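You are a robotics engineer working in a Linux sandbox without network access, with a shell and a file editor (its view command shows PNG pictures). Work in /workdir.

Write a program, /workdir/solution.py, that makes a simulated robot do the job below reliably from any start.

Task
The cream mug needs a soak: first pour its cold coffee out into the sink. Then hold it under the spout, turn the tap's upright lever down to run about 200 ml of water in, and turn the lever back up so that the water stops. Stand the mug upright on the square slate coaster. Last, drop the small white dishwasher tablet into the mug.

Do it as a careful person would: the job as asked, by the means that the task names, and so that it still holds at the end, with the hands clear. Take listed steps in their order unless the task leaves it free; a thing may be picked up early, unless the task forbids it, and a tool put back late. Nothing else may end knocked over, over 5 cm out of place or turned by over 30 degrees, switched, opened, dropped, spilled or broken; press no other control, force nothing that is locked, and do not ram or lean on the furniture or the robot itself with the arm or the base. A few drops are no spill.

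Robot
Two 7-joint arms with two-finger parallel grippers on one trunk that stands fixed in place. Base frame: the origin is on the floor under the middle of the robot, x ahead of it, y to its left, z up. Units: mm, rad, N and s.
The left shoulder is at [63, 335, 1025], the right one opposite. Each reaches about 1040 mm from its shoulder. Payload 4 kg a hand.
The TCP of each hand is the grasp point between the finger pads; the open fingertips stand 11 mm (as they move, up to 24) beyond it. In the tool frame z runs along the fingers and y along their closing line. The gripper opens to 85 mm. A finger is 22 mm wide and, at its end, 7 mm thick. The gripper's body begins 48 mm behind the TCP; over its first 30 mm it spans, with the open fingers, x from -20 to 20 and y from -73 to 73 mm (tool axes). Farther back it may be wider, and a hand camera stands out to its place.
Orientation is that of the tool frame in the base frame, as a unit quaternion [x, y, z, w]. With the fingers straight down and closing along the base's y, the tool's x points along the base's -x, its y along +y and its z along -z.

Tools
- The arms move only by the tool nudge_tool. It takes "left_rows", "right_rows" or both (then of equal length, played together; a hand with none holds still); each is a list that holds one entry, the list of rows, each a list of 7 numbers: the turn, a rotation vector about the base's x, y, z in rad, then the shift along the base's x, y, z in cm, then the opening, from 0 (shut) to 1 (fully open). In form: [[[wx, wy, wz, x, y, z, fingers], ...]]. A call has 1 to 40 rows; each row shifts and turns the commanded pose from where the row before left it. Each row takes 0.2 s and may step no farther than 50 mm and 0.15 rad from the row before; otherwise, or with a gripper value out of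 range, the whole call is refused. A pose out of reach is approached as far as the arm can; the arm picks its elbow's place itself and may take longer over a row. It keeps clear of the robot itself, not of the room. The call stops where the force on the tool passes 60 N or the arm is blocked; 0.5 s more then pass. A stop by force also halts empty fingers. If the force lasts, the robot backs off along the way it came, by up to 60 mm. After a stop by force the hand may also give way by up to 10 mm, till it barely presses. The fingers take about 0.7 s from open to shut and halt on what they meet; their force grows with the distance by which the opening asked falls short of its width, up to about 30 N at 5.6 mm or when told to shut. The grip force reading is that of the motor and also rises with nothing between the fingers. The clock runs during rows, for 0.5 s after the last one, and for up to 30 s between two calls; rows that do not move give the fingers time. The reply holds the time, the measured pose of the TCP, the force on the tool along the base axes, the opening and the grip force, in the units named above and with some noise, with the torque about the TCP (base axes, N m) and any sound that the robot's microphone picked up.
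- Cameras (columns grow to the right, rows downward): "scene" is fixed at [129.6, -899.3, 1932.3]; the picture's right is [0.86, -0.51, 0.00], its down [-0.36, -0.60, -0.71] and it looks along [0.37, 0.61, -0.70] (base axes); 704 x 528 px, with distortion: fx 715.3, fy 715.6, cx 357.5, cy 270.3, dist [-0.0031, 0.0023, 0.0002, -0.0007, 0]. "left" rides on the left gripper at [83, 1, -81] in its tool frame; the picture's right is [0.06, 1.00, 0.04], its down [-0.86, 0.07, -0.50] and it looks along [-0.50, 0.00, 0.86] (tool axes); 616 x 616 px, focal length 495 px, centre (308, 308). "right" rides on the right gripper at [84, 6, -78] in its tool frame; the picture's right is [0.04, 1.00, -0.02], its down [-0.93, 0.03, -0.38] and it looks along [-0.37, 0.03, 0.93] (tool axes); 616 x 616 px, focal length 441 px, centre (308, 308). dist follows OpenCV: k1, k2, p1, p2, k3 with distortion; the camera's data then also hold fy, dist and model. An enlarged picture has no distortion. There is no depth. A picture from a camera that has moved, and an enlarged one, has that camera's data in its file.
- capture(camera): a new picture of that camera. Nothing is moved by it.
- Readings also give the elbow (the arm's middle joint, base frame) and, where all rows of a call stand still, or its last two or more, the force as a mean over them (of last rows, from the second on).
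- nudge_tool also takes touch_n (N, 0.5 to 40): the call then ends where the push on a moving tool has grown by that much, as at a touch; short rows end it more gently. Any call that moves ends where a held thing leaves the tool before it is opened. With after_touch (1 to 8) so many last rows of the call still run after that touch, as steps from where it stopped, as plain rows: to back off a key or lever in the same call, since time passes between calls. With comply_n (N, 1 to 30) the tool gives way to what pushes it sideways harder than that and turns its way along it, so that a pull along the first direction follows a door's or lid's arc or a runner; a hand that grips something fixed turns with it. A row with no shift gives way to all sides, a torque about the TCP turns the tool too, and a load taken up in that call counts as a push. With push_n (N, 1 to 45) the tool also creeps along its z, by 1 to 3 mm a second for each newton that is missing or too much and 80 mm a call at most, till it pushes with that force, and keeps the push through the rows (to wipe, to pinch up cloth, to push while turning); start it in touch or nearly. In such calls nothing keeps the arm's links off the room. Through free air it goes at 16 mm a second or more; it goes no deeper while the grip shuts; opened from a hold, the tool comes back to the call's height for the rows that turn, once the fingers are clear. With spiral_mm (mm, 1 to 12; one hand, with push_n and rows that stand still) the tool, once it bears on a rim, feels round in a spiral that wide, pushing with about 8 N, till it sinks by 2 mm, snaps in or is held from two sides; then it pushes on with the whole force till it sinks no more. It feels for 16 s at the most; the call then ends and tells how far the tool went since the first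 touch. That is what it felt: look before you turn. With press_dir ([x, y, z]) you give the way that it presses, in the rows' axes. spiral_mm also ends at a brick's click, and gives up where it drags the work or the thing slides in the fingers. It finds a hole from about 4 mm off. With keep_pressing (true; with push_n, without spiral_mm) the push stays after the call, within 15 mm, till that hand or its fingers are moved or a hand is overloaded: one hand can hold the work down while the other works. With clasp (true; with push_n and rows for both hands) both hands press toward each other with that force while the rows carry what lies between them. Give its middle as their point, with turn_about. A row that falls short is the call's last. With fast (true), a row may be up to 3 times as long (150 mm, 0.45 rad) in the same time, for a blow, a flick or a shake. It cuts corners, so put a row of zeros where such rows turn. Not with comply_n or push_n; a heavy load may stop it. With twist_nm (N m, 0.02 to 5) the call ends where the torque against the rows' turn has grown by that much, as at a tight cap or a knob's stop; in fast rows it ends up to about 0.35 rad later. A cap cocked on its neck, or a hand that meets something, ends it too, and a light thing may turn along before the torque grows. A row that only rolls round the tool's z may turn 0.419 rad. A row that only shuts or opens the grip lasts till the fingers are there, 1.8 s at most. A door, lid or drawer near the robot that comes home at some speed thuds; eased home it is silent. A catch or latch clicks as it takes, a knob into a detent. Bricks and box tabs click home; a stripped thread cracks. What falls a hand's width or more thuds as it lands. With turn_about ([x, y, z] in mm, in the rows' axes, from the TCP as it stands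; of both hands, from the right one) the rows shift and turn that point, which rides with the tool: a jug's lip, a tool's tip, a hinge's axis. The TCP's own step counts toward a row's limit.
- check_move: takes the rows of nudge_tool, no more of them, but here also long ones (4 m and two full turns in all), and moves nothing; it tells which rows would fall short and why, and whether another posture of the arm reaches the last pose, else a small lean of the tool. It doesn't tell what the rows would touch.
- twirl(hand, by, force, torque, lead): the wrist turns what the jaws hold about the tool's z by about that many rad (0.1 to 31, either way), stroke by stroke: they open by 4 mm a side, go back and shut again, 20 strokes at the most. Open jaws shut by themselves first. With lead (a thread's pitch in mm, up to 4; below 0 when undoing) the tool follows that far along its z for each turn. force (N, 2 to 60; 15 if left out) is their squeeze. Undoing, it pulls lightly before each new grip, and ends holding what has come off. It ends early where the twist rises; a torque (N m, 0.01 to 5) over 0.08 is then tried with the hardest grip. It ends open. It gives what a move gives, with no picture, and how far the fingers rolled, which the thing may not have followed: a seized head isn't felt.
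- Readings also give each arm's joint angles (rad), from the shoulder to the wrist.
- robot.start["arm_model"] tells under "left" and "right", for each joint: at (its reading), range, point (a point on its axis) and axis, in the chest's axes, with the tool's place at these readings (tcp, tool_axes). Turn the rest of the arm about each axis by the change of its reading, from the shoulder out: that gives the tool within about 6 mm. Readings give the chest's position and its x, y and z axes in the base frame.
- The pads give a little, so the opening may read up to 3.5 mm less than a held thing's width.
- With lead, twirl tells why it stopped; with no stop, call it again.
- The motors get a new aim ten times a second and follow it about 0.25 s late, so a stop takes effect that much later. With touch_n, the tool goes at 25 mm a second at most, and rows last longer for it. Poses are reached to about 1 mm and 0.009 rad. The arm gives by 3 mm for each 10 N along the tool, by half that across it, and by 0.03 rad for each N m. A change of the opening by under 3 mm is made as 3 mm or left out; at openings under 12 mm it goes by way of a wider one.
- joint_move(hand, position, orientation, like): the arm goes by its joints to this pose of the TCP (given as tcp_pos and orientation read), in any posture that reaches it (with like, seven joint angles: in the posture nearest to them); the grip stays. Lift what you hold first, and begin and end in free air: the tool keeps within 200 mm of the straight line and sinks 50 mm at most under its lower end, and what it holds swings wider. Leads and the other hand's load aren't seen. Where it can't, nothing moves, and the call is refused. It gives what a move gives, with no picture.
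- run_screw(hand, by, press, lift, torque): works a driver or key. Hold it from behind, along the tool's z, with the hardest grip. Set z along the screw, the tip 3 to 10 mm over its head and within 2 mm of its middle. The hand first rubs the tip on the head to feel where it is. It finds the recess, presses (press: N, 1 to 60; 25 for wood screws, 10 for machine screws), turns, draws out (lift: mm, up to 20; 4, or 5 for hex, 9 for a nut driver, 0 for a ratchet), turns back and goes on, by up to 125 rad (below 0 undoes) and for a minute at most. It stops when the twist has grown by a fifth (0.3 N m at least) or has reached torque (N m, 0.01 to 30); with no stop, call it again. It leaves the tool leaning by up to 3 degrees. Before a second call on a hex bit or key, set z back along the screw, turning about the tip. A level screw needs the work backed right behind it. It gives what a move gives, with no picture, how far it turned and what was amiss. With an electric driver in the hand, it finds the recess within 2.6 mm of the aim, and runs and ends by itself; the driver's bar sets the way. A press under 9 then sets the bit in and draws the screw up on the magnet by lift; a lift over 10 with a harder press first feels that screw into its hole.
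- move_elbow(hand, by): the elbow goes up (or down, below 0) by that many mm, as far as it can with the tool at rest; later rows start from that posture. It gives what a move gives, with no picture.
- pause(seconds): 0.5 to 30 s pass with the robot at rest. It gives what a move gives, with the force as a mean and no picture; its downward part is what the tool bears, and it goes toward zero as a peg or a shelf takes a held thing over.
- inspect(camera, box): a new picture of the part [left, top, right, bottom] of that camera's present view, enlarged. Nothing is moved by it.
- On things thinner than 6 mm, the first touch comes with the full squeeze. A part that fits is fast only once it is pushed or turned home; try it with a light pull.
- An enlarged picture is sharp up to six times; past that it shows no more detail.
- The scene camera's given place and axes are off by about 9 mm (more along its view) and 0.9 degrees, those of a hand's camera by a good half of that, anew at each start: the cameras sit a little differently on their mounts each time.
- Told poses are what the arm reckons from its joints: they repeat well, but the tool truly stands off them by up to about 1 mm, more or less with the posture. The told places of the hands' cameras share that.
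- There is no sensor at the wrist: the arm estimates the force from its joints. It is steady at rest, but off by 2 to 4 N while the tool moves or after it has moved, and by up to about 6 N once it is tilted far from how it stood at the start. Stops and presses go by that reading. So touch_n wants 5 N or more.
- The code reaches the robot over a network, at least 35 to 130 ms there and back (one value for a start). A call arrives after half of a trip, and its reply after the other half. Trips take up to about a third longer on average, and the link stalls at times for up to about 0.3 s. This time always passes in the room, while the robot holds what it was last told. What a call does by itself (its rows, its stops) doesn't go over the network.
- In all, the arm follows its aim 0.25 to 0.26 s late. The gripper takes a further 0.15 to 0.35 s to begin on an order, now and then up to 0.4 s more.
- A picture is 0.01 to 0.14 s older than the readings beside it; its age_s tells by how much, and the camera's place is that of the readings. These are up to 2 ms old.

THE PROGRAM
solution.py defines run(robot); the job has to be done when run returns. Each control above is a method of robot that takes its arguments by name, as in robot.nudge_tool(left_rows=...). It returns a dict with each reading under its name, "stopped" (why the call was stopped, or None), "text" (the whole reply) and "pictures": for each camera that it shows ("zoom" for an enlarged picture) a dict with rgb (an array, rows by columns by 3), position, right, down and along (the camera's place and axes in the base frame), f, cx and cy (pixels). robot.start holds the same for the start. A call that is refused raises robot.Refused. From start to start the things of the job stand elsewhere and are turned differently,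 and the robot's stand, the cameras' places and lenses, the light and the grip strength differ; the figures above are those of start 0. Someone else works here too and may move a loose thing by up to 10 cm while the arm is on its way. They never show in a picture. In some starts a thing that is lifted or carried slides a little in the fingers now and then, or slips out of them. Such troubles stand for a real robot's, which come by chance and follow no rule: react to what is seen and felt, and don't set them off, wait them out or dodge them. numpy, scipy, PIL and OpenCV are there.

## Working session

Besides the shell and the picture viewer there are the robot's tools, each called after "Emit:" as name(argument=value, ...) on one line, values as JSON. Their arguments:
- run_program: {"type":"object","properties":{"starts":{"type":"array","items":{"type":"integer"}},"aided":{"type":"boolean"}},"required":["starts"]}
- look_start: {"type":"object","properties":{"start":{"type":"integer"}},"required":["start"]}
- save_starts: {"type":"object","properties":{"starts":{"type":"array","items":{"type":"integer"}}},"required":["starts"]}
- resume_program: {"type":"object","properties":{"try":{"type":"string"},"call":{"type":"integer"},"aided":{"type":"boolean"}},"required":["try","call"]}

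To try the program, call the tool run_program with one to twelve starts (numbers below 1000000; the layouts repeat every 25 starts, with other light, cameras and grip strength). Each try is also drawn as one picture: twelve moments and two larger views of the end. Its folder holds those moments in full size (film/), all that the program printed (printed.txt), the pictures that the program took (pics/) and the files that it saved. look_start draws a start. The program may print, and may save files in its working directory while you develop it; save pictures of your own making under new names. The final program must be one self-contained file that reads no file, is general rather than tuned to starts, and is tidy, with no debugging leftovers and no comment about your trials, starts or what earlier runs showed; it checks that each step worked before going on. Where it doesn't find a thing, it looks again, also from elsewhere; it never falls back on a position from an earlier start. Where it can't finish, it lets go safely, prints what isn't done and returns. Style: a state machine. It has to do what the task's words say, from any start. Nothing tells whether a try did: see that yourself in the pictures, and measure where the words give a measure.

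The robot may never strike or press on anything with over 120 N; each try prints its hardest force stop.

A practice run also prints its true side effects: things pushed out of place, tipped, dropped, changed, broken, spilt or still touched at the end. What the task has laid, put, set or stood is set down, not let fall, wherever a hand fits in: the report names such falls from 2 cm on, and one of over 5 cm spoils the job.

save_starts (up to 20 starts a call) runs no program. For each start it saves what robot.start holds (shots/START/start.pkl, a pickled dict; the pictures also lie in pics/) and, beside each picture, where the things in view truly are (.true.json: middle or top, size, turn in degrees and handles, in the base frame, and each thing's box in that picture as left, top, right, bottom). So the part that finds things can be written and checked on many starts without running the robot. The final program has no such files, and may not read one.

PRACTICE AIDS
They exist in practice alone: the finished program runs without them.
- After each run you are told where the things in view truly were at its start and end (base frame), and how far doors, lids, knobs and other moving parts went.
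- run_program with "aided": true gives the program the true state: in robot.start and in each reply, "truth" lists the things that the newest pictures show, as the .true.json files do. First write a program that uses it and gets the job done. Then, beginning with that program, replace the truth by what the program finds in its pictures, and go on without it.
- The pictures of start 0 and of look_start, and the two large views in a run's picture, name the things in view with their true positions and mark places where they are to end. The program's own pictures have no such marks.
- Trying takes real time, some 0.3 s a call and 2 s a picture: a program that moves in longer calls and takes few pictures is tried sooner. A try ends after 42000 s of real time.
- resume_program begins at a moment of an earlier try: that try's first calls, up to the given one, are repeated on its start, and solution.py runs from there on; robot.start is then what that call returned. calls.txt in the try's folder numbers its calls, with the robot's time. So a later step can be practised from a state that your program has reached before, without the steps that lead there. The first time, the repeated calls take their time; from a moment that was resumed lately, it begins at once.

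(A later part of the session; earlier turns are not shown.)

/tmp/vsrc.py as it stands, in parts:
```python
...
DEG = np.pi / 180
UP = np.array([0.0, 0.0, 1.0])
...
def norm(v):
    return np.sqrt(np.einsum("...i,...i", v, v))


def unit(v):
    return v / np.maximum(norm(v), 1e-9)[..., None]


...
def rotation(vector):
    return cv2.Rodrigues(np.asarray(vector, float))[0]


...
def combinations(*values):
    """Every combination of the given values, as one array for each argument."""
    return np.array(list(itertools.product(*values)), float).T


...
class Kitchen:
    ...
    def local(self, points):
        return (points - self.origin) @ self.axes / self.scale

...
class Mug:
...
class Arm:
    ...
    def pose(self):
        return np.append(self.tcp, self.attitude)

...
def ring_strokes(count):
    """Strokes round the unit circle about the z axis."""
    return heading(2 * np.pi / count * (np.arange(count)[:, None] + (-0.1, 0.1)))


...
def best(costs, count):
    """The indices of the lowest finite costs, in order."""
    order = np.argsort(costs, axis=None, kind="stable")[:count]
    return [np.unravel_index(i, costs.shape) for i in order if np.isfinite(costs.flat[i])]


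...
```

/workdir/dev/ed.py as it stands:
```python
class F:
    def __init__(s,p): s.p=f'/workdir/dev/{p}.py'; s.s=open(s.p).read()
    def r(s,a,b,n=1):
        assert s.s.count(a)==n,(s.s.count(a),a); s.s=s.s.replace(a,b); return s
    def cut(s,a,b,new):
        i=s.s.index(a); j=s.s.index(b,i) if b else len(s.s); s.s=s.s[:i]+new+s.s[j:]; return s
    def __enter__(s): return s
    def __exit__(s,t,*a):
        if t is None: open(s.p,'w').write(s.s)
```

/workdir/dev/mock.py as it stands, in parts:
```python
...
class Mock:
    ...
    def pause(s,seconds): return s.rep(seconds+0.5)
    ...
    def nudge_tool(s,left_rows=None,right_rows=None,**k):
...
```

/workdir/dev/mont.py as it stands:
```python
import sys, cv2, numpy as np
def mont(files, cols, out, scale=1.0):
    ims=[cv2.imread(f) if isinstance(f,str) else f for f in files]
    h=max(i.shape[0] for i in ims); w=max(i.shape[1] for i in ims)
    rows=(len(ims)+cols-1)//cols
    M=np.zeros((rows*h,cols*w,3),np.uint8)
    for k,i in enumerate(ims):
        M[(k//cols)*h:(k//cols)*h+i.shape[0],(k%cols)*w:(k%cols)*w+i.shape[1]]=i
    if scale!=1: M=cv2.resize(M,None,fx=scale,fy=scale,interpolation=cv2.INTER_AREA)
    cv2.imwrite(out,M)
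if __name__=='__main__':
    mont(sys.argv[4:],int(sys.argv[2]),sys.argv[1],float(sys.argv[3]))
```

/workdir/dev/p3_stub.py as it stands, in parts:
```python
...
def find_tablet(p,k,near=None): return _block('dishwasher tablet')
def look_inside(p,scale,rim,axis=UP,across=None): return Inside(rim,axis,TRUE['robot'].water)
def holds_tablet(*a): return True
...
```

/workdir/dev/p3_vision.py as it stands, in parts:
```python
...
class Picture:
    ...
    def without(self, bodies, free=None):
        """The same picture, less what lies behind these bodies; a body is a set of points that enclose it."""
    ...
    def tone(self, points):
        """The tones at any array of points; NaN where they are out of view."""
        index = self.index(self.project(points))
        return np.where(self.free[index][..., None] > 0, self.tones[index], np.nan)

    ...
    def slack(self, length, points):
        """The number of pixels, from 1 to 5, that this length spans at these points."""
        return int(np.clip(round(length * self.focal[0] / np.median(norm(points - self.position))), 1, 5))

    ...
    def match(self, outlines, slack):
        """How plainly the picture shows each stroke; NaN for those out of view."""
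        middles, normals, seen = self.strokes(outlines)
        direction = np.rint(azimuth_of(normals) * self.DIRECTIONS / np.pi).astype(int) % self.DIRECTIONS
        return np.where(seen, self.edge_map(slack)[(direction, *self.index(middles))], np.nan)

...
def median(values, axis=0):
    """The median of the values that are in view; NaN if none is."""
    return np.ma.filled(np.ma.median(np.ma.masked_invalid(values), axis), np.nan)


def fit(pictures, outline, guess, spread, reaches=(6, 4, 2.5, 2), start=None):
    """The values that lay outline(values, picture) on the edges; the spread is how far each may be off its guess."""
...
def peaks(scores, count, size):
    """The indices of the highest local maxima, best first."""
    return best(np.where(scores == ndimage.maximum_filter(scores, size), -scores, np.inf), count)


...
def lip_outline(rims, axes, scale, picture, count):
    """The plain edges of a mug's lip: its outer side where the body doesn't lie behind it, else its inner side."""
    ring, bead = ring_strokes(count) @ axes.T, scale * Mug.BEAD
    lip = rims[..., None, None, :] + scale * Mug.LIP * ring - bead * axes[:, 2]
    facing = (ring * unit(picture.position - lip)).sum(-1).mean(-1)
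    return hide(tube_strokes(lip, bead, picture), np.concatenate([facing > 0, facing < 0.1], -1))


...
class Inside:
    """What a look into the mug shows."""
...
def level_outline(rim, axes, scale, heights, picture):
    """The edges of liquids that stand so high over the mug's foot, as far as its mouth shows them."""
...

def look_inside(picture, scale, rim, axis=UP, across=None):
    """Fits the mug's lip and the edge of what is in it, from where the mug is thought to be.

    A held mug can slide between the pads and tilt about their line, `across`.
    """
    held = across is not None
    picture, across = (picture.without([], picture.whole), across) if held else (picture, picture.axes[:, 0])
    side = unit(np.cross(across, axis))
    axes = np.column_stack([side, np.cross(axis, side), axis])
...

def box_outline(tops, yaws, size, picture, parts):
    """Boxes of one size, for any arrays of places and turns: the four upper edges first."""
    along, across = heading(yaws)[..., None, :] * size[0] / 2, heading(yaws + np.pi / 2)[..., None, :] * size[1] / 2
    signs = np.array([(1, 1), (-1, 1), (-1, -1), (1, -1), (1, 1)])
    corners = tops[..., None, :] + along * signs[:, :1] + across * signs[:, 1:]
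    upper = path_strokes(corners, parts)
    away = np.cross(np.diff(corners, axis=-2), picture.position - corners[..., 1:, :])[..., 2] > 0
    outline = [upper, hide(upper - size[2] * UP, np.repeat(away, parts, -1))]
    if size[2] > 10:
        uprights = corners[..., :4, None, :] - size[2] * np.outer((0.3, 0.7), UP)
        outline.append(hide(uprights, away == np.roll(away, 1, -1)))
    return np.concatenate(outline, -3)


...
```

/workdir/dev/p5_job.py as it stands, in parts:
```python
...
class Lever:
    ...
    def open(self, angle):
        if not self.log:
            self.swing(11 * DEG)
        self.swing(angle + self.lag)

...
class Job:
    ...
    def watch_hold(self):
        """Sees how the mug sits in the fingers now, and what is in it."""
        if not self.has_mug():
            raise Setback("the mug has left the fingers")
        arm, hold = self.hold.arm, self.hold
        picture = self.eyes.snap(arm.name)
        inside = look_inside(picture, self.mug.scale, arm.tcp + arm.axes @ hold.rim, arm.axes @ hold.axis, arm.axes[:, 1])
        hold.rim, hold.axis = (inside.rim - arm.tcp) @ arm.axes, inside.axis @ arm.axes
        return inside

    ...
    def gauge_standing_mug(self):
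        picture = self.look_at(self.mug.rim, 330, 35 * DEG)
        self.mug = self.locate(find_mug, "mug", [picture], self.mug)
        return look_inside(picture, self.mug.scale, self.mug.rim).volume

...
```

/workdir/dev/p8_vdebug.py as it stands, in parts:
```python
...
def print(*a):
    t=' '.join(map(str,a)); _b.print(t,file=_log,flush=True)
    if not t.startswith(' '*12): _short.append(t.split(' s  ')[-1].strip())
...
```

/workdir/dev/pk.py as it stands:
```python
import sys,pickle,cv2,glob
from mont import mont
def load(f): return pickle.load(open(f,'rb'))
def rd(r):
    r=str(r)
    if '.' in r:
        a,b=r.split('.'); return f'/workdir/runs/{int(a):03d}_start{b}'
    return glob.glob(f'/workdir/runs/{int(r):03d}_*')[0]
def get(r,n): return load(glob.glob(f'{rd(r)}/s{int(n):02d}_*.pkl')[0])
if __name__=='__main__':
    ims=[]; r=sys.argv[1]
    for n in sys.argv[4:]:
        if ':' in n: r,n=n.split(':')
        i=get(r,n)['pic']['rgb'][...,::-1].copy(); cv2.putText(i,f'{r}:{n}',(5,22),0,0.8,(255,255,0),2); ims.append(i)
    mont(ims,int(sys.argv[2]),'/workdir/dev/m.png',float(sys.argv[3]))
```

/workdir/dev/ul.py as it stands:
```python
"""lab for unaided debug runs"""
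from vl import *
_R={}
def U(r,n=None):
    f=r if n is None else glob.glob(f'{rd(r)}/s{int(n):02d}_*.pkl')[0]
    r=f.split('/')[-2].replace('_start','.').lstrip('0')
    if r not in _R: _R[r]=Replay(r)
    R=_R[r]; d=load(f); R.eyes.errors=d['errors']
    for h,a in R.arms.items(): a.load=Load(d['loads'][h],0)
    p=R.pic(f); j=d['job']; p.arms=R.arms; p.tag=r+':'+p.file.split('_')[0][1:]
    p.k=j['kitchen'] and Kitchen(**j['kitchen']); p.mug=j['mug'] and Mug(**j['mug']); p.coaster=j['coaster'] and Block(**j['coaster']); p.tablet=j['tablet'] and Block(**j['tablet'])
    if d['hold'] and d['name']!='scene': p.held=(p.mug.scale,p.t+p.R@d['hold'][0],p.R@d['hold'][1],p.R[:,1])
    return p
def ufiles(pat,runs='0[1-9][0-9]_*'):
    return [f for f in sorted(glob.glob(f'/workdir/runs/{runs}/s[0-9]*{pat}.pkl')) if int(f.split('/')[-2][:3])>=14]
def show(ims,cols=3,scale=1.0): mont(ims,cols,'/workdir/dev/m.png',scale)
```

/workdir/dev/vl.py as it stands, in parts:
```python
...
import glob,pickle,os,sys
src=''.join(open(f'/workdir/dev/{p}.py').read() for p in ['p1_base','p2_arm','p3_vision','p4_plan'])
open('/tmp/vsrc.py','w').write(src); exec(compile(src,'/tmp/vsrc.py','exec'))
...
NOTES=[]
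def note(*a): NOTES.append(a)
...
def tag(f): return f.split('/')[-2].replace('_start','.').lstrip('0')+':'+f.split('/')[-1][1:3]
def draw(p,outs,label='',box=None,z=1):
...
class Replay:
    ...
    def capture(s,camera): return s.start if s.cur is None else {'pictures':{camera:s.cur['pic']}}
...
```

View /workdir/dev/m.png

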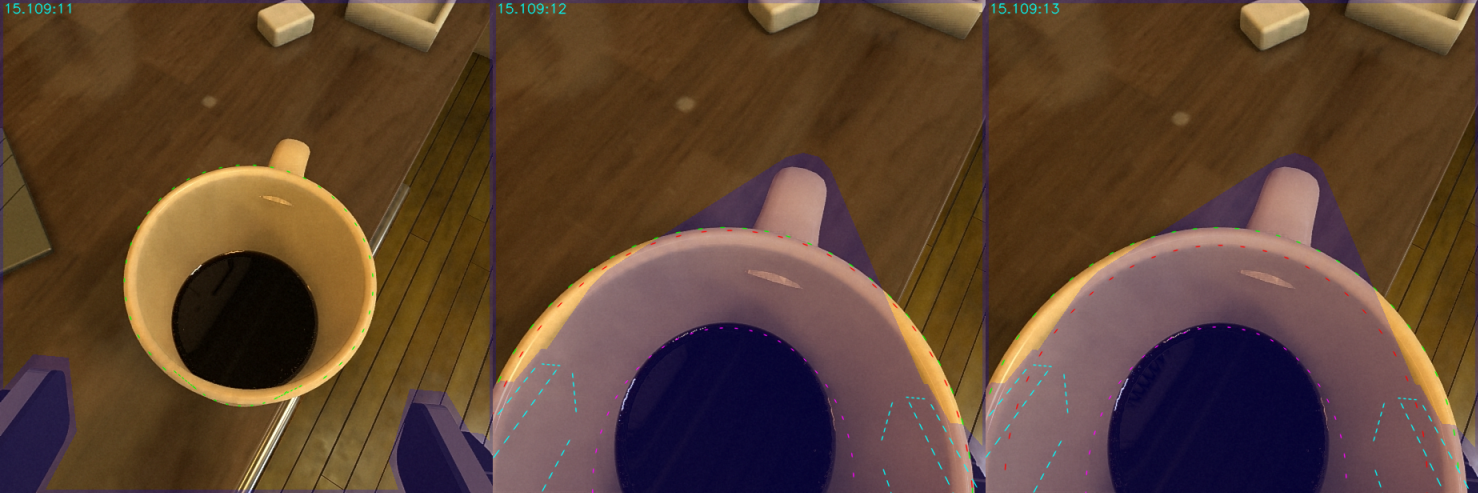

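```bash
cd /workdir/dev && cp p3_vision.py /tmp/p3_old.py && cat > e7.py <<'EOF'
from ed import F
with F('p3_vision') as f:
    f.cut('def look_inside(','def box_outline(','''class Mouth:
    """A mug's mouth in a picture. Its `values` are a shift and two tilts from where it is thought to be, and a level."""
    HEIGHTS = np.arange(Mug.FLOOR - 3, Mug.HEIGHT - 8)

    def __init__(self, picture, scale, rim, axis, across):
        side = unit(np.cross(across, axis))
        self.picture, self.scale, self.rim = picture, scale, rim
        self.axes = np.column_stack([side, np.cross(axis, side), axis])

    def place(self, shifts, tilts):
        return self.rim + shifts @ self.axes.T, self.axes @ rotation((*tilts, 0)), self.scale

    def lip(self, values, _=None):
        return lip_outline(*self.place(values[:3], values[3:5]), self.picture, 48)

    def level(self, values, heights):
        return level_outline(*self.place(values[:3], values[3:5]), heights, self.picture)

    def plainness(self, outlines, slack=None):
        return plainness(self.picture.match(outlines, slack or self.picture.slack(1, self.rim)), 0.3)

    def search(self, ranges, tilts):
        """The shift within these ranges, and the tilt among these, that show the lip best."""
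        shifts = combinations(*ranges).T
        scores = np.array([self.plainness(lip_outline(*self.place(shifts, (0, tilt)), self.picture, 24))
                           - 0.003 * norm(shifts) - 0.2 * abs(tilt) for tilt in tilts])
        i, j = np.unravel_index(np.argmax(scores), scores.shape)
        return np.array([*shifts[j], 0, tilts[i]])

    def tilted(self, values, tilt):
        """The lip fitted anew with another tilt."""
        far = self.scale * Mug.LIP * np.array([1.0, 0, 0])
        shift = values[:3] + (rotation((0, values[4], 0)) - rotation((0, tilt, 0))) @ far
        return fit([self.picture], self.lip, (*shift, 0, tilt), (3, 1, 3, 0.01, 1e-4), (8, 5, 3))

    def slipped(self):
        """Where a held mug has slid and tilted to. The lip's far side alone tells a tilt poorly, so the level helps."""
        found = self.search((np.arange(-24, 25, 1.5), (-1.5, 0, 1.5), np.arange(-48, 10, 2)), (-12 * DEG, 0, 12 * DEG))
        tries = [self.tilted(found, found[4])]
        for step in (-2 * DEG, 2 * DEG):
            values = tries[0]
            for tilt in np.arange(found[4] + step, 12.5 * step, step):
                values = self.tilted(values, tilt)
                tries.append(values)
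        return max(tries, key=lambda values: self.plainness(self.lip(values)) - 0.002 * norm(values[:3]) - 0.5 * abs(values[4])
                   + self.plainness(self.level(values, self.HEIGHTS)).max())

    def inside(self, values, spread, reaches):
        """Finds the level in a mug whose lip lies about at these values."""
        rim, axes, _ = self.place(values[:3], values[3:5])
        if self.plainness(self.lip(values), 3) < 0.4:
            note('no lip') #DBG
            return Inside(self.rim, self.axes[:, 2])
        scores = self.plainness(self.level(values, self.HEIGHTS))
        if scores.max() < 0.35:
            note('no level') #DBG
            return Inside(rim, axes[:, 2])
        # Under water the floor's edge shows too, and seems raised: the liquid's edge is the highest plain one.
        height = max(self.HEIGHTS[i] for i, in peaks(scores, 3, 9) if scores[i] >= 0.8 * scores.max())
        values = fit([self.picture], lambda values, _: np.concatenate([self.lip(values), self.level(values, values[5])]),
                     (*values, height), spread, reaches)
        rim, axes, _ = self.place(values[:3], values[3:5])
        edge, middle = self.level(values, values[5]).mean(1), rim + self.scale * (values[5] - Mug.HEIGHT) * axes[:, 2]
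        darkness = median(self.picture.tone(edge + 5 * UP) - self.picture.tone(0.85 * edge + 0.15 * middle))[0]
        volume = max(values[5] - Mug.FLOOR, 0) * np.pi * Mug.BORE ** 2 * self.scale ** 3 / 1000
        note('inside', round(self.plainness(self.lip(values), 3), 2), round(scores.max(), 2), values[:3], values[3:5] / DEG, round(volume), round(darkness, 2)); Mouth.dbg = [self.lip(values), self.level(values, values[5])] #DBG
        return Inside(rim, axes[:, 2], volume, darkness > 0.5)


def look_into_standing(picture, mug):
    mouth, spread = Mouth(picture, mug.scale, mug.rim, UP, picture.axes[:, 0]), (1.5, 1.5, 1.5, 0.002, 0.002, 2)
    values = fit([picture], mouth.lip, mouth.search([np.linspace(-2, 2, 5)] * 3, [0]), spread[:5], (3, 2))
    return mouth.inside(values, spread, (2, 2))


def look_into_held(picture, scale, rim, axis, across):
    """A held mug can slide between the pads and tilt about their line, `across`."""
    mouth = Mouth(picture.without([], picture.whole), scale, rim, axis, across)
    is_still = mouth.plainness(mouth.lip(np.zeros(5)), 3) > 0.76
    inside = mouth.inside(np.zeros(5) if is_still else mouth.slipped(), (2, 0.7, 2, 0.01, 0.02, 2), (5, 4, 3))
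    return replace(inside, rim=rim, axis=axis) if is_still else inside


''')
with F('p5_job') as f:
    f.r("look_inside(picture, self.mug.scale, arm.tcp + arm.axes @ hold.rim, arm.axes @ hold.axis, arm.axes[:, 1])",
        "look_into_held(picture, self.mug.scale, arm.tcp + arm.axes @ hold.rim, arm.axes @ hold.axis,\n                                arm.axes[:, 1])")
    f.r("look_inside(picture, self.mug.scale, self.mug.rim)","look_into_standing(picture, self.mug)",2)
with F('p3_stub') as f:
    f.r("def look_inside(p,scale,rim,axis=UP,across=None)","def look_into_standing(p,m): return look_into_held(p,1,m.rim)\ndef look_into_held(p,scale,rim,axis=UP,across=None)")
EOF
python3 e7.py; cat > a2.py <<'EOF'
from ul import *
import time
for r in sys.argv[1:]:
    hold=None; last=None; line=''; T=[]
    fs=sorted(glob.glob(rd(r)+'/s[0-9]*.pkl'),key=lambda f:int(f.split('/')[-1].split('_')[0][1:]))[:70]
    for f in fs:
        if 'pick_mug-see_mug' in f: hold=None
        if 'watch_hold' not in f: continue
        p=U(f)
        if hold is None: hold=p.d['hold']; line+='\n   |'
        t=time.time(); i=look_into_held(p,p.mug.scale,p.t+p.R@hold[0],p.R@hold[1],p.R[:,1]); T.append(time.time()-t)
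        new=((i.rim-p.t)@p.R,i.axis@p.R); n=NOTES[-1]
        st=f.split('/')[-1].split('_')[2][:2]+('w' if 'run_water' in f else '')
        line+=f' {st}{p.tag.split(":")[1]}:' if st!=last else ' '; last=st
        line+=f'{i.volume and round(i.volume)}'+'d'*int(i.is_dark)
        if norm(new[0]-hold[0])>1e-3 and len(n)>2: line+=f'({n[1]} x{n[3][0]:.0f} z{n[3][2]:.0f} t{n[4][1]:.0f})'
        hold=new
    print(r,f'{np.median(T):.2f} {max(T):.2f}',line)
EOF
export OMP_NUM_THREADS=1; python3 a2.py 14.0 14.5 14.13 15.102 15.103 > /tmp/o1 & python3 a2.py 15.104 15.106 15.107 15.109 15.114 > /tmp/o2; wait; cat /tmp/o1 /tmp/o2
```

```text
14.0 0.28 1.00 
   | pi12:76d(0.86 x1 z-0 t0) 76d 76d ca15:76d po16:4(0.83 x-2 z-6 t-3) ca17:4(0.83 x0 z-1 t-0) fi18:0.0 0.0 fiw22:8 35 75 101 fi26:202 202 ca29:202 se33:202
   | pi37:202(0.89 x-0 z-1 t-1) 201 201 ca40:201 se44:203(0.85 x-1 z-8 t0)
14.5 0.29 0.32 
   | pi12:89d 89d 93d ca15:89d po16:116 ca17:111 se19:78
   | pi31:200 199 201 ca34:201 se38:202
14.13 0.31 0.94 
   | pi12:84d(0.94 x-16 z1 t-1) 85d 86d ca15:86d(0.94 x1 z-1 t-0) se19:76d(0.94 x-1 z2 t0)
   | pi23:81d 81d 82d ca26:82d po27:0.0(0.92 x1 z-1 t1) ca28:0.0 fi29:0.0 0.0 fiw33:19 46 67 112 131 fi38:205 205 ca41:205 se45:205
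   | pi49:204 205 205 ca52:205 se56:205(0.89 x1 z-6 t-0)
15.102 0.31 0.98 
   | pi13:89d(0.85 x-4 z4 t-4) 89d 89d ca16:89d po17:4 ca18:3 fi19:2 3 fiw23:25 50 78 112 128 167 fi29:228 228 ca32:228 se36:228(0.87 x0 z0 t-0)
   | pi40:229 228 229 ca43:229 se47:229
15.103 0.31 1.00 
   | pi12:83d(0.89 x-0 z2 t-1) 83d 84d ca15:84d po16:5(0.89 x0 z-1 t-0) ca17:6 fi18:5(0.87 x-0 z1 t0) 5 fiw22:24 53 87 109 fi26:197 188 ca29:188 se33:188
   | pi37:189(0.87 x2 z2 t1) 190 190 ca40:189 se44:189
15.104 0.29 0.95 
   | pi12:78d 78d 78d ca15:79d po16:0.0(0.89 x0 z2 t1) ca17:0.0 se21:0.0
   | pi25:4(0.83 x1 z2 t0) 0.0 3 ca28:3 fi29:3 3 fiw33:1 64 103 fi36:195 195 ca39:195 se43:195
   | pi47:196(0.89 x1 z2 t-0) 196 196 ca50:196 se54:196
15.106 0.31 1.00 
   | pi12:87d(0.94 x-2 z5 t-0) 87d 87d ca15:86d po16:7 ca17:8 se19:1
   | pi37:213 214 217 ca40:215 se44:214
15.107 0.87 0.93 
   | pi12:91d(0.9 x-0 z4 t0) 95d 91d ca15:87d po16:0.0(0.9 x0 z-2 t0) ca17:0.0(0.89 x-0 z1 t0) se21:0.0(0.88 x1 z-2 t0)
   | pi25:1(0.85 x0 z3 t-0) 2(0.84 x2 z-16 t-0)
   | 0(0.86 x0 z4 t0) 0.0 0 ca32:0.0 se34:1(0.81 x10 z-43 t-0)
   | pi46:195(0.75 x2 z0 t2) 196(0.75 x-0 z0 t0) 195 ca49:192
15.109 0.93 0.97 
   | pi12:88d(0.68 x0 z2 t0) 87d(0.68 x-0 z0 t-0) 87d(0.68 x0 z0 t0) ca15:87d(0.67 x0 z-0 t-0) se19:87d(0.68 x-0 z-0 t-0)
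   | pi23:87d(0.69 x1 z2 t1) 87d(0.68 x0 z0 t0) 87d(0.68 x-0 z0 t-0) ca26:87d(0.68 x-0 z-0 t0) po27:3(0.67 x1 z0 t-0) ca28:131(0.7 x-3 z1 t-8) se32:163(0.84 x-9 z-3 t-12)
   | pi36:0.0(0.65 x1 z4 t1) 0.0(0.65 x-0 z-0 t-0) 0.0(0.65 x1 z1 t0) ca39:111(0.74 x-6 z-1 t-12) se43:149(0.76 x-0 z1 t0)
   | pi48:4(0.7 x0 z4 t0) 7(0.69 x-0 z-1 t-0) 5(0.69 x0 z1 t0) ca51:104(0.75 x-6 z-2 t-12) po52:159(0.82 x-7 z-1 t-10) ca53:159 se57:162
   | pi62:3(0.65 x1 z4 t1) 2(0.65 x0 z0 t0) 1(0.65 x-0 z-0 t-0) ca65:1(0.65 x-0 z-1 t-0) se69:0.0(0.67 x-1 z1 t0)
15.114 0.31 0.95 
   | pi12:84d 84d 85d ca15:84d po16:4 ca17:4 fi18:4 4 fiw22:33 59 97 127 fi26:202 202 ca29:202 se33:203(0.92 x-1 z3 t-1)
   | pi37:202 203(0.91 x1 z2 t-0) 202 ca40:202 se44:203
```

```bash
cd /workdir/dev && cat > a1.py <<'EOF'
from ul import *
ims=[]
for r,n0,ns in (('15.109',23,(23,28)),('14.5',12,(16,))):
    hold=U(r,n0).d['hold']
    for n in ns:
        p=U(r,n); i=look_into_held(p,p.mug.scale,p.t+p.R@hold[0],p.R@hold[1],p.R[:,1]); print(NOTES[-1],p.grain)
        p.free=p.whole; ims.append(draw(p,Mouth.dbg,p.tag)[200:])
show(ims,3,1)
EOF
python3 a1.py
```

```text
('inside', np.float64(0.69), np.float64(0.9), array([0.7, 0.1, 2.2]), array([-0.2,  0.5]), 87, np.float32(1.23)) 0.012666898779571056
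('inside', np.float64(0.74), np.float64(0.48), array([-2.5, -0.3,  2.1]), array([-0. , -7.8]), 125, np.float32(0.16)) 0.012714297510683537
('inside', np.float64(0.8), np.float64(0.38), array([-0.3,  0.1,  0.1]), array([-0.3,  0.2]), 116, np.float32(0.09)) 0.007043256890028715
```

View /workdir/dev/m.png

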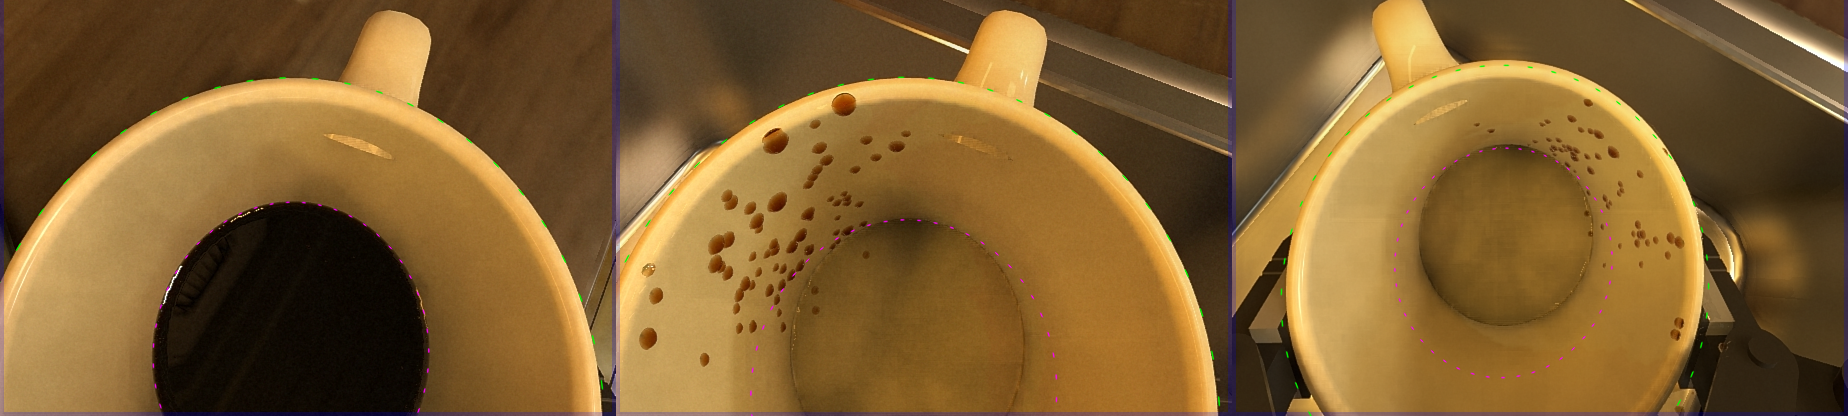

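```bash
cd /workdir/dev && cat > e7.py <<'EOF'
from ed import F
with F('p3_vision') as f:
    f.r("values[3:5]), self.picture, 48)","values[3:5]), self.picture, 64)")
    f.r('''    def plainness(self, outlines, slack=None):
        return plainness(self.picture.match(outlines, slack or self.picture.slack(1, self.rim)), 0.3)
''','''    def lip_score(self, lips, slack):
        return plainness(self.picture.match(lips, slack), 0.17)

    def level_scores(self, values):
        return plainness(self.picture.match(self.level(values, self.HEIGHTS), min(self.slack, 4)), 0.3)
''')
    f.r('''        self.picture, self.scale, self.rim = picture, scale, rim
''','''        self.picture, self.scale, self.rim, self.slack = picture, scale, rim, picture.slack(1, rim)
''')
    f.r("self.plainness(lip_outline(*self.place(shifts, (0, tilt)), self.picture, 24))","self.lip_score(lip_outline(*self.place(shifts, (0, tilt)), self.picture, 32), self.slack)")
    f.r('''self.plainness(self.lip(values)) - 0.002 * norm(values[:3]) - 0.5 * abs(values[4])
                   + self.plainness(self.level(values, self.HEIGHTS)).max())''','''self.lip_score(self.lip(values), 3) + self.level_scores(values).max()
                   - 0.002 * norm(values[:3]) - 0.5 * abs(values[4]))''')
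    f.r("self.plainness(self.lip(values), 3)","self.lip_score(self.lip(values), 3)",2)
    f.r("scores = self.plainness(self.level(values, self.HEIGHTS))","scores = self.level_scores(values)")
    f.r("* ring_strokes(48) @","* ring_strokes(72) @")
    f.cut("    is_still = ","\n\ndef box_outline","    return mouth.inside(mouth.slipped(), (2, 0.7, 2, 0.01, 0.02, 2), (5, 4, 3))\n")
EOF
python3 e7.py; python3 - <<'EOF'
s=open('/workdir/dev/a2.py').read()
s=s.replace("        if norm(new[0]-hold[0])>1e-3 and len(n)>2: line+=f'({n[1]} x","        if len(n)>2: line+=f'/{n[2]*100:.0f}'\n        if len(n)>2 and (norm(new[0]-hold[0])>2.5 or abs(n[4][1])>2): line+=f'({n[1]} x")
open('/workdir/dev/a2.py','w').write(s)
EOF
export OMP_NUM_THREADS=1; python3 a2.py 14.0 14.5 14.13 15.102 15.103 > /tmp/o1 & python3 a2.py 15.104 15.106 15.107 15.109 15.114 > /tmp/o2; wait; cat /tmp/o1 /tmp/o2
```

```text
14.0 1.11 1.18 
   | pi12:75d/90 76d/89 76d/89 ca15:76d/89 po16:4/65(0.84 x-2 z-6 t-2) ca17:4/64 fi18:0.0/67 0/66 fiw22:7/82 36/74 75/71 101/70 fi26:202/73 202/73 ca29:202/73 se33:202/73
   | pi37:202/75 201/74 201/74 ca40:201/74 se44:203/70(0.85 x-1 z-8 t1)
14.5 1.16 1.20 
   | pi12:88d/93 88d/93 88d/92 ca15:88d/92 po16:3/81(0.9 x-0 z-3 t6) ca17:3/81 se19:5/81
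   | pi31:200/78 199/78 200/78 ca34:200/79 se38:201/78
14.13 1.12 1.18 
   | pi12:84d/93(0.95 x-16 z1 t-1) 84d/93 86d/91 ca15:86d/91 se19:75d/92
   | pi23:81d/93 81d/93 81d/93 ca26:81d/93 po27:0.0/65 ca28:0.0/67 fi29:0.0/71 0.0/69 fiw33:18/81 46/79 66/77 114/78 134/69 fi38:205/83 205/83 ca41:205/83 se45:205/83
   | pi49:204/72 205/72 205/73 ca52:204/72 se56:205/74(0.88 x1 z-6 t-0)
15.102 1.10 1.15 
   | pi13:89d/87(0.86 x-4 z4 t-4) 89d/86 89d/86 ca16:89d/86 po17:2/47 ca18:2/47 fi19:2/51 2/51 fiw23:27/69 50/63 79/59 112/64 128/60 165/62 fi29:228/67 228/67 ca32:228/66 se36:228/69
   | pi40:228/75 228/75 229/76 ca43:229/75 se47:229/75
15.103 1.10 1.15 
   | pi12:83d/90 83d/90 83d/90 ca15:83d/90 po16:0.0/66 ca17:0.0/65 fi18:0.0/67 0.0/67 fiw22:24/77 52/77 88/74 116/71 fi26:198/79 188/77 ca29:188/78 se33:188/73
   | pi37:189/78 190/80 190/80 ca40:189/81 se44:188/79
15.104 1.13 1.25 
   | pi12:78d/89 78d/89 78d/90 ca15:78d/89 po16:0.0/58 ca17:0.0/58 se21:0.0/62
   | pi25:3/59 3/58 3/61 ca28:2/61 fi29:0.0/66 0.0/63 fiw33:1/75 64/63 103/72 fi36:195/76 195/77 ca39:195/77 se43:195/75
   | pi47:196/74(0.89 x1 z2 t-0) 196/75 196/76 ca50:196/76 se54:196/74
15.106 1.15 1.20 
   | pi12:86d/92(0.94 x-2 z5 t-0) 87d/91 87d/92 ca15:87d/91 po16:7/77 ca17:7/77 se19:2/80
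   | pi37:214/83 213/83 215/81 ca40:215/81 se44:210/77
15.107 1.13 1.17 
   | pi12:91d/89(0.91 x-0 z4 t0) 95d/89 90d/89 ca15:85d/88 po16:0.0/51 ca17:0.0/49 se21:0.0/60
   | pi25:1/66(0.85 x0 z3 t-0) 2/69(0.85 x2 z-16 t-0)
   | 0.0/67(0.86 x0 z4 t-0) 0/68 0/67 ca32:0/65 se34:1/67(0.81 x10 z-43 t-1)
   | pi46:195/77 195/76 191/75 ca49:192/76
15.109 1.13 1.22 
   | pi12:88d/90 87d/90 87d/90 ca15:87d/89 se19:87d/89
   | pi23:88d/90 87d/90 87d/89 ca26:88d/89 po27:2/66 ca28:3/65 se32:0.0/65
   | pi36:0.0/62(0.85 x0 z4 t0) 0.0/63 0.0/62 ca39:0.0/62 se43:0.0/64
   | pi48:4/67(0.87 x0 z4 t0) 4/68 3/67 ca51:3/67 po52:5/67 ca53:5/66 se57:0/64
   | pi62:1/64(0.85 x1 z4 t1) 1/64 0/64 ca65:0/64 se69:0.0/66
15.114 1.10 1.17 
   | pi12:84d/93 84d/93 84d/93 ca15:84d/93 po16:5/71 ca17:4/71 fi18:5/75 4/74 fiw22:34/82 61/82 98/76 121/78 fi26:202/82 202/83 ca29:202/83 se33:203/81
   | pi37:202/81 203/81 202/80 ca40:202/81 se44:203/77
```

```bash
cd /workdir/runs/015_start107 && grep -v "snap\|swing\|coaster\|tablet\|\. mug" log.txt | cut -c1-150 | sed -n 11,66p
```

```text
            to the mug: right #0/2 at [-250. -492.  127.] az -37 pitch 10 err 0.8 q [ 1.1  1.   1.2  1.7  0.2 -0.6 -1.1]
               . inside [0.89, 0.89, 0.89] [-0.2  0.1  4.1] [-0.1  0.4] 91 True
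               . inside [0.9, 0.9, 0.9] [ 0.   0.  -0.4] [-0.1  0.1] 95 True
               . inside [0.9, 0.89, 0.89] [0.  0.1 0.2] [0.2 0. ] 91 True
  99.9 s  CARRY_MUG
               . inside [0.91, 0.89, 0.89] [ 0.1  0.1 -0.1] [-0.1 -0.1] 88 True
  99.9 s  POUR
            over the bowl: right #0/40 at [-89.   9.  84.] az 9 pitch 10 err 1.9 q [ 0.9  0.9 -0.1  1.4 -0.  -0.6  0.1]
               . inside [0.89, 0.53, 0.53] [ 0.2 -0.3 -1.8] [0.3 0.4] 0.0 False
 132.2 s  CARRY_MUG
               . inside [0.89, 0.49, 0.49] [-0.2 -0.1  1.1] [-0.1  0. ] 0.0 False
 132.2 s  SET_DOWN
            to stand the mug down: right #0/25 at [-249. -269.   87.] az 3 pitch 10 err 1.3 q [ 0.4  0.7 -0.1  1.9  0.5 -0.9 -0.2]
               . inside [0.88, 0.63, 0.63] [ 1.1  0.2 -1.7] [-0.   0.2] 0.0 False
            !! 148.8 nudge_tool stopped in row 11 (right hand): the force on the tool changed by as much as was asked; the commanded pose now lies on 
 151.9 s  PICK_MUG
            to the mug: left #0/12 at [-261. -196.  217.] az -77 pitch 60 err 0.6 q [-2.1 -0.4 -2.   1.4 -0.6  1.2  0.7]
               . inside [0.85, 0.6, 0.6] [0.5 0.3 3.4] [-0.2  0. ] 2 False
               . inside [0.82, 0.65, 0.65] [  1.9  -0.1 -15.7] [ 0.4 -0.2] 4 False
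          the mug slid in the fingers
            !! 184.5 nudge_tool stopped in row 6 (left hand): the force on the tool changed by as much as was asked; the commanded pose now lies on th
 187.4 s  PICK_MUG
            to the mug: left #0/12 at [-261. -196.  217.] az -77 pitch 60 err 1.9 q [-2.1 -0.4 -2.   1.4 -0.7  1.2  0.7]
               . inside [0.84, 0.57, 0.57] [0.5 0.4 3.8] [-0.4  1.1] 17 False
               . inside [0.86, 0.65, 0.65] [-0.  -0.  -0.1] [ 0.3 -1. ] 2 False
               . inside [0.86, 0.67, 0.67] [-0.1 -0.2 -0.2] [0.  0.1] 1 False
 215.4 s  CARRY_MUG
               . inside [0.85, 0.65, 0.65] [-0.2 -0.   0.2] [0. 0.] 1 False
 215.4 s  SET_DOWN
            to stand the mug down: left #0/23 at [ 47.  -2. -62.] az -17 pitch 60 err 8.5 q [-0.8  0.9 -1.1  1.8  1.6  0.9 -1.5]
               . inside [0.77, 0.67, 0.67] [  9.8  -0.4 -43. ] [-0.4 -0.8] 12 False
            !! 244.9 nudge_tool stopped in row 12 (left hand): the force on the tool changed by as much as was asked; the commanded pose now lies on t
 247.6 s  FILL_STANDING
          the hands can't reach spout and lever at once, so the mug stands under the spout
            to the lever: left #0/12 at [ 104. -142.  185.] az 31 pitch 0 err 1.0 q [ 0.3  1.2  0.2  0.6  1.4  1.6 -1.8]
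            flow 90 swept 1.469
               . lever turn -0.3
            to a viewpoint: left #0/20 at [-62.  73. 179.] az -31 pitch 40 err 0.8 q [ 0.4 -0.2  0.6  2.1  0.5  0.3 -0.4]
               . inside [0.77, 0.57, 0.57] [-0.4  0.3 -2.5] [ 0. -0.] 147 False
          the mug holds 147 ml
 291.9 s  FILL_STANDING
          the hands can't reach spout and lever at once, so the mug stands under the spout
            to the lever: left #0/12 at [ 104. -141.  186.] az 31 pitch 0 err 1.2 q [ 0.3  1.2  0.2  0.6  1.4  1.6 -1.8]
            flow 100 swept 0.528
               . lever turn 0.1
            to a viewpoint: left #0/20 at [-60.  72. 179.] az -31 pitch 40 err 1.2 q [ 0.3 -0.1  0.5  2.1  0.4  0.3 -0.3]
               . inside [0.78, 0.54, 0.54] [-0.4  0.2 -2.5] [ 0. -0.] 200 False
          the mug holds 200 ml
 333.5 s  PICK_MUG
            to the mug: left #0/12 at [-36.  66.  35.] az -37 pitch 45 err 0.3 q [-1.2  0.4 -1.   2.3 -0.9 -0.2  1.2]
               . inside [0.79, 0.79, 0.79] [0.9 0.1 1.2] [-0.  -0.2] 192 False
               . inside [0.79, 0.77, 0.77] [-0.4 -0.1  0.3] [-0.  -0.1] 192 False
               . inside [0.77, 0.78, 0.78] [ 1.4  0.3 -1.3] [-0.3  0.2] 189 False
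 361.9 s  CARRY_MUG
               . inside [0.79, 0.77, 0.77] [-0.7 -0.1  0.9] [0.1 0. ] 192 False
 361.9 s  SET_DOWN
```

```bash
cd /workdir/dev && python3 pk.py 15.107 4 0.55 25 26 32 34 46 48 49 54
```

```text
(no output)
```

View /workdir/dev/m.png

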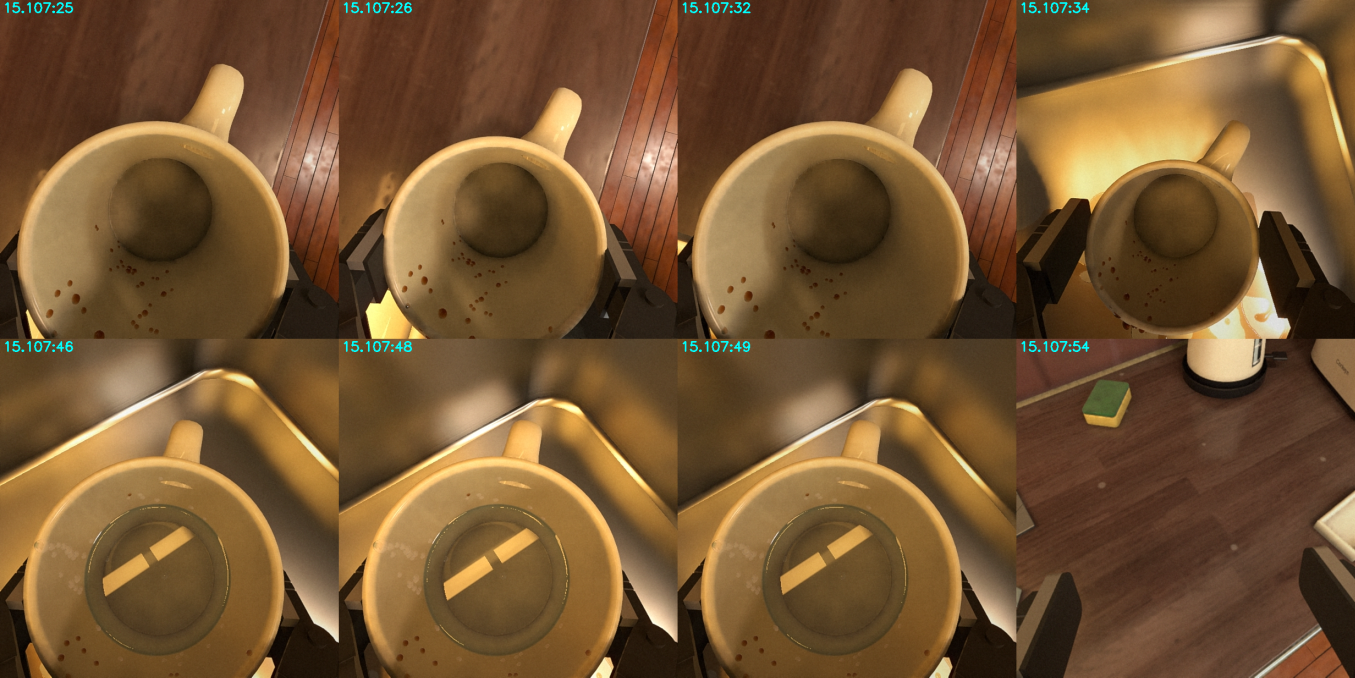

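```bash
cd /workdir/runs/015_start107 && awk '($2>213&&$2<246)||($2>355&&$2<375)' calls.txt; ls film; grep -A4 "361.9 s  SET" log.txt | cut -c1-250; grep "left the tool" log.txt | cut -c1-250; grep "!!" log.txt | grep -v "force on the tool changed" | cut -c1-200 | head; cd ../../dev; python3 - <<'EOF'
from pk import *
for r,ns in (('15.107',(12,13,14,15,16,21,25,26,29,30,31,32,34,46,47,48,49)),('14.0',(37,38,40,44)),('14.13',(49,52,56))):
  for n in ns:
    d=get(r,n); s=d['state']; h=d['name']
    if h!='scene': print(r,n,h,s[h+'_opening'],s[h+'_gripper_force'],s[h+'_wrist_force'],s[h+'_torque'])
EOF
```

```text
85 213.6 s nudge_tool
86 213.6 s capture
87 215.4 s nudge_tool
88 215.5 s capture
89 215.8 s capture
90 216.2 s capture
91 220.8 s move_elbow
92 227.9 s nudge_tool
93 233.7 s nudge_tool
94 239.6 s nudge_tool
95 239.6 s capture
96 241.9 s nudge_tool
97 244.9 s nudge_tool
98 245.9 s nudge_tool
158 355.8 s nudge_tool
159 357.4 s nudge_tool
160 357.5 s capture
161 359.7 s nudge_tool
162 359.7 s capture
163 361.9 s nudge_tool
164 362.0 s capture
165 362.8 s capture
166 363.5 s capture
167 368.9 s nudge_tool
168 370.5 s nudge_tool
169 372.2 s nudge_tool
00_0s.png
01_105s.png
02_195s.png
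03_429s.png
04_544s.png
05_635s.png
06_704s.png
07_771s.png
08_817s.png
09_861s.png
10_893s.png
11_939s.png
 361.9 s  SET_DOWN
               . snap 50 scene set_down-notice_moves
               . coaster True [(13, 0.96, array([  63., -298.,    6.])), (-4, 0.43, array([  61., -257.,    6.])), (-15, 0.07, array([  49., -273.,    6.]))]
               . tablet True [(9, 0.58, array([ -70., -284.,   16.])), (4, 0.47, array([ -70., -295.,   26.])), (3, 0.46, array([ -72., -291.,   36.]))]
            !! 368.9 nudge_tool heard: thud
            !! 368.9 nudge_tool stopped in row 13 (left hand): the held thing left the tool; the commanded pose is now the measured one
          the left arm stopped: stopped in row 13 (left hand): the held thing left the tool; the commanded pose is now the measured one
            !! 368.9 nudge_tool heard: thud
            !! 368.9 nudge_tool stopped in row 13 (left hand): the held thing left the tool; the commanded pose is now the measured one
15.107 12 right 80.4 32.5 [1.4, 1.4, -2.6] [0.19, -0.31, -0.27]
15.107 13 right 80.4 32.5 [0.6, 0.8, -6.4] [0.16, -0.26, -0.3]
15.107 14 right 80.4 32.5 [0.7, 0.2, -6.2] [0.09, -0.16, -0.16]
15.107 15 right 80.4 33.0 [-0.1, -0.1, -7.6] [0.1, -0.32, -0.12]
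15.107 16 right 79.7 30.8 [1.3, -0.2, -6.5] [0.47, -0.09, 0.13]
15.107 21 right 79.2 29.2 [0.3, 0.9, -6.8] [0.41, -0.17, -0.01]
15.107 25 left 80.4 32.4 [2.9, 0.3, 2.8] [-0.07, 0.73, -0.01]
15.107 26 left 79.9 30.6 [0.8, 0.2, 2.8] [-0.01, 0.45, 0.15]
15.107 29 left 79.7 32.9 [0.6, 0.3, 0.9] [0.0, 0.1, 0.1]
15.107 30 left 79.7 32.4 [3.1, -0.5, -3.9] [0.1, 0.47, -0.12]
15.107 31 left 79.7 32.5 [2.6, 0.6, -4.1] [0.03, 0.29, -0.05]
15.107 32 left 79.7 32.5 [2.6, 0.6, -4.1] [0.03, 0.29, -0.05]
15.107 34 left 80.4 32.3 [0.2, -1.6, 9.3] [-0.04, -0.09, 0.14]
15.107 46 left 80.9 32.7 [0.7, -2.3, 1.4] [0.39, 0.21, 0.33]
15.107 47 left 80.9 32.3 [2.2, -0.9, -6.6] [0.2, 0.06, 0.15]
15.107 48 left 80.9 32.9 [5.0, -1.8, -5.1] [0.23, 0.55, 0.41]
15.107 49 left 80.9 32.9 [5.0, -1.8, -5.1] [0.23, 0.55, 0.41]
14.0 37 right 76.8 30.2 [-2.4, -2.8, -2.8] [0.62, -0.2, 0.42]
14.0 38 right 76.8 29.7 [-2.0, -1.8, -8.4] [0.36, -0.08, 0.22]
14.0 40 right 76.8 29.7 [-2.4, -1.7, -8.4] [0.53, -0.11, 0.24]
14.0 44 right 75.7 27.4 [-1.6, -2.8, -8.4] [0.58, 0.07, 0.52]
14.13 49 right 76.9 34.6 [0.9, -1.0, -0.3] [-0.09, 0.07, 0.25]
14.13 52 right 76.9 34.9 [-0.1, 0.4, -5.5] [0.02, 0.15, -0.21]
14.13 56 right 76.9 34.4 [-1.8, 1.3, -7.3] [-0.53, -0.34, -0.24]
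```

```bash
cd /workdir/dev && python3 - <<'EOF'
from ul import *
for n in (49,51,52):
    p=U('15.107',n); a=p.arms['left']; print(n,p.file,p.d['state']['time_s'],p.k.local(a.tcp),a.pose[3:]/DEG)
EOF
cat > /workdir/solution.py <<'EOF'
def run(robot):
    s=robot.start
    print({k:s[k] for k in s if k.startswith('left') or k=='time_s'})
    for c in ('left','scene'):
        r=robot.capture(camera=c); print([ (t['name'],t['centre']) for t in r['truth'] if t['name']=='mug'])
EOF
```

```text
49 s49_left_carry_mug-watch_hold.pkl 361.9 [ 46.5   3.2 -63.2] [ 9.9 45.  -0. ]
51 s51_scene_recover-locate.pkl 399.5 [-171.3  562.7  318.8] [89.7 60.  -0.3]
52 s52_right_recover-locate-scan-look_at.pkl 404.4 [-171.3  562.6  318.8] [89.7 60.  -0.3]
```

Emit:
resume_program(try="015_start107", call=167, aided=true)

```text
start 107: the program ran to its end; ended at 369 s after 2 calls; force stops 0; side effects: mug tipped; mug was dropped, not set down; picture: runs/016_start107/film.png
truly, at the start (base frame, mm): mug middle [956.0, -59.0, 978.0], turned -84.0 degrees; sink bowl middle [610.0, 468.0, 767.0], turned -43.0 degrees; slate coaster middle [876.0, 304.0, 933.0], turned -128.0 degrees; dishwasher tablet middle [774.0, 216.0, 938.0], turned -165.0 degrees
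truly, at the end (base frame, mm): mug middle [554.0, 547.0, 786.0], turned 64.0 degrees; sink bowl middle [610.0, 468.0, 767.0], turned -43.0 degrees; slate coaster middle [876.0, 304.0, 933.0], turned -128.0 degrees; dishwasher tablet middle [774.0, 216.0, 938.0], turned -165.0 degrees; tap lever middle [818.0, 602.0, 1003.0], turned to 0.0 degrees (shut 0.0, open 40.0); plug middle [664.0, 730.0, 946.0], turned 0.0 degrees; tap spout middle [719.0, 586.0, 1209.0], turned to -0.0 degrees (shut 0.0, open 60.0); soap bottle middle [345.0, 828.0, 1013.0], turned -68.0 degrees
truly, parts that move: soap pump slides from 0 (shut) to 14 (open) mm: -0 at the start, -0 to -0 on the way, -0 at the end; tap spout turns from 0 (shut) to 60 (open) degrees: 0 at the start, 0 to 0 on the way, -0 at the end; dishwasher program dial turns from 0 (shut) to 240 (open) degrees: 0 at the start, 0 to 0 on the way, 0 at the end; dishwasher power button slides from 0 (shut) to 2 (open) mm: -0 at the start, -0 to -0 on the way, -0 at the end; dishwasher start button slides from 0 (shut) to 2 (open) mm: -0 at the start, -0 to -0 on the way, -0 at the end; tap lever turns from 0 (shut) to 40 (open) degrees: 0 at the start, 0 to 14.9 on the way, 0 at the end
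{'time_s': 368.9, 'left_tcp_pos': [602.3, 461.2, 984.8], 'left_orientation': [0.921, 0.08, 0.381, -0.032], 'left_wrist_force': [3.6, -0.9, -1.1], 'left_torque': [0.26, 0.36, 0.24], 'left_opening': 0.0, 'left_gripper_force': 12.9, 'left_joint angles': [-0.862, 0.389, -0.75, 2.059, -1.501, -0.201, 1.67], 'left_elbow': [155.9, 453.0, 1416.0], "left joints allow a turn about the tool's z of": [5.934, -4.712]}
[('mug', [554.0, 547.0, 786.0])]
[('mug', [554.0, 547.0, 786.0])]
```

```bash
cat > /workdir/solution.py <<'EOF'
import numpy as np
def run(robot):
    def show(tag):
        r=robot.capture(camera='left'); m=[t['centre'] for t in r['truth'] if t['name']=='mug']
        print(tag,r['time_s'],r['left_tcp_pos'][2],m and np.round(np.subtract(m[0],r['left_tcp_pos'])),r['left_opening'],r['left_gripper_force'],r['left_wrist_force'])
    show('start')
    robot.pause(seconds=8); show('pause')
    for i in range(9):
        r=robot.nudge_tool(left_rows=[[[0,0,0,-0.16,-0.17,0.5,0]]*4]); show(r['stopped'])
        if r['stopped']: break
EOF
```

```text
(no output)
```

Emit:
resume_program(try="015_start107", call=166, aided=true)

```text
start 107: the program crashed; ended at 364 s after 1 calls; force stops 0; side effects: mug is still touched; picture: runs/017_start107/film.png
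truly, at the start (base frame, mm): mug middle [956.0, -59.0, 978.0], turned -84.0 degrees; sink bowl middle [610.0, 468.0, 767.0], turned -43.0 degrees; slate coaster middle [876.0, 304.0, 933.0], turned -128.0 degrees; dishwasher tablet middle [774.0, 216.0, 938.0], turned -165.0 degrees
truly, at the end (base frame, mm): mug middle [659.0, 505.0, 840.0], turned 2.0 degrees; sink bowl middle [610.0, 468.0, 767.0], turned -43.0 degrees; slate coaster middle [876.0, 304.0, 933.0], turned -128.0 degrees; dishwasher tablet middle [774.0, 216.0, 938.0], turned -165.0 degrees; plug middle [664.0, 730.0, 946.0], turned 0.0 degrees; tap lever middle [818.0, 602.0, 1003.0], turned to 0.0 degrees (shut 0.0, open 40.0); tap spout middle [719.0, 586.0, 1209.0], turned to -0.0 degrees (shut 0.0, open 60.0)
truly, parts that move: soap pump slides from 0 (shut) to 14 (open) mm: -0 at the start, -0 to -0 on the way, -0 at the end; tap spout turns from 0 (shut) to 60 (open) degrees: 0 at the start, 0 to 0 on the way, -0 at the end; dishwasher program dial turns from 0 (shut) to 240 (open) degrees: 0 at the start, 0 to 0 on the way, 0 at the end; dishwasher power button slides from 0 (shut) to 2 (open) mm: -0 at the start, -0 to -0 on the way, -0 at the end; dishwasher start button slides from 0 (shut) to 2 (open) mm: -0 at the start, -0 to -0 on the way, -0 at the end; tap lever turns from 0 (shut) to 40 (open) degrees: 0 at the start, 0 to 14.9 on the way, 0 at the end
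Traceback (most recent call last):
  File "solution.py", line 6, in run
    show('start')
    ~~~~^^^^^^^^^
  File "solution.py", line 5, in show
    print(tag,r['time_s'],r['left_tcp_pos'][2],m and np.round(np.subtract(m[0],r['left_tcp_pos'])),r['left_opening'],r['left_gripper_force'],r['left_wrist_force'])
              ~^^^^^^^^^^
KeyError: 'time_s'
```

```bash
cat > /workdir/solution.py <<'EOF'
import numpy as np
def run(robot):
    def show(r):
        m=[t['centre'] for t in robot.capture(camera='left')['truth'] if t['name']=='mug']
        print(r['stopped'],r['time_s'],r['left_tcp_pos'][2],m and np.round(np.subtract(m[0],r['left_tcp_pos'])),r['left_opening'],r['left_gripper_force'],r['left_wrist_force'])
    show(robot.pause(seconds=0.5))
    for i in range(9):
        r=robot.nudge_tool(left_rows=[[[0,0,0,-0.16,-0.13,0.4,0]]*4]); show(r)
        if r['stopped']: break
EOF
```

```text
(no output)
```

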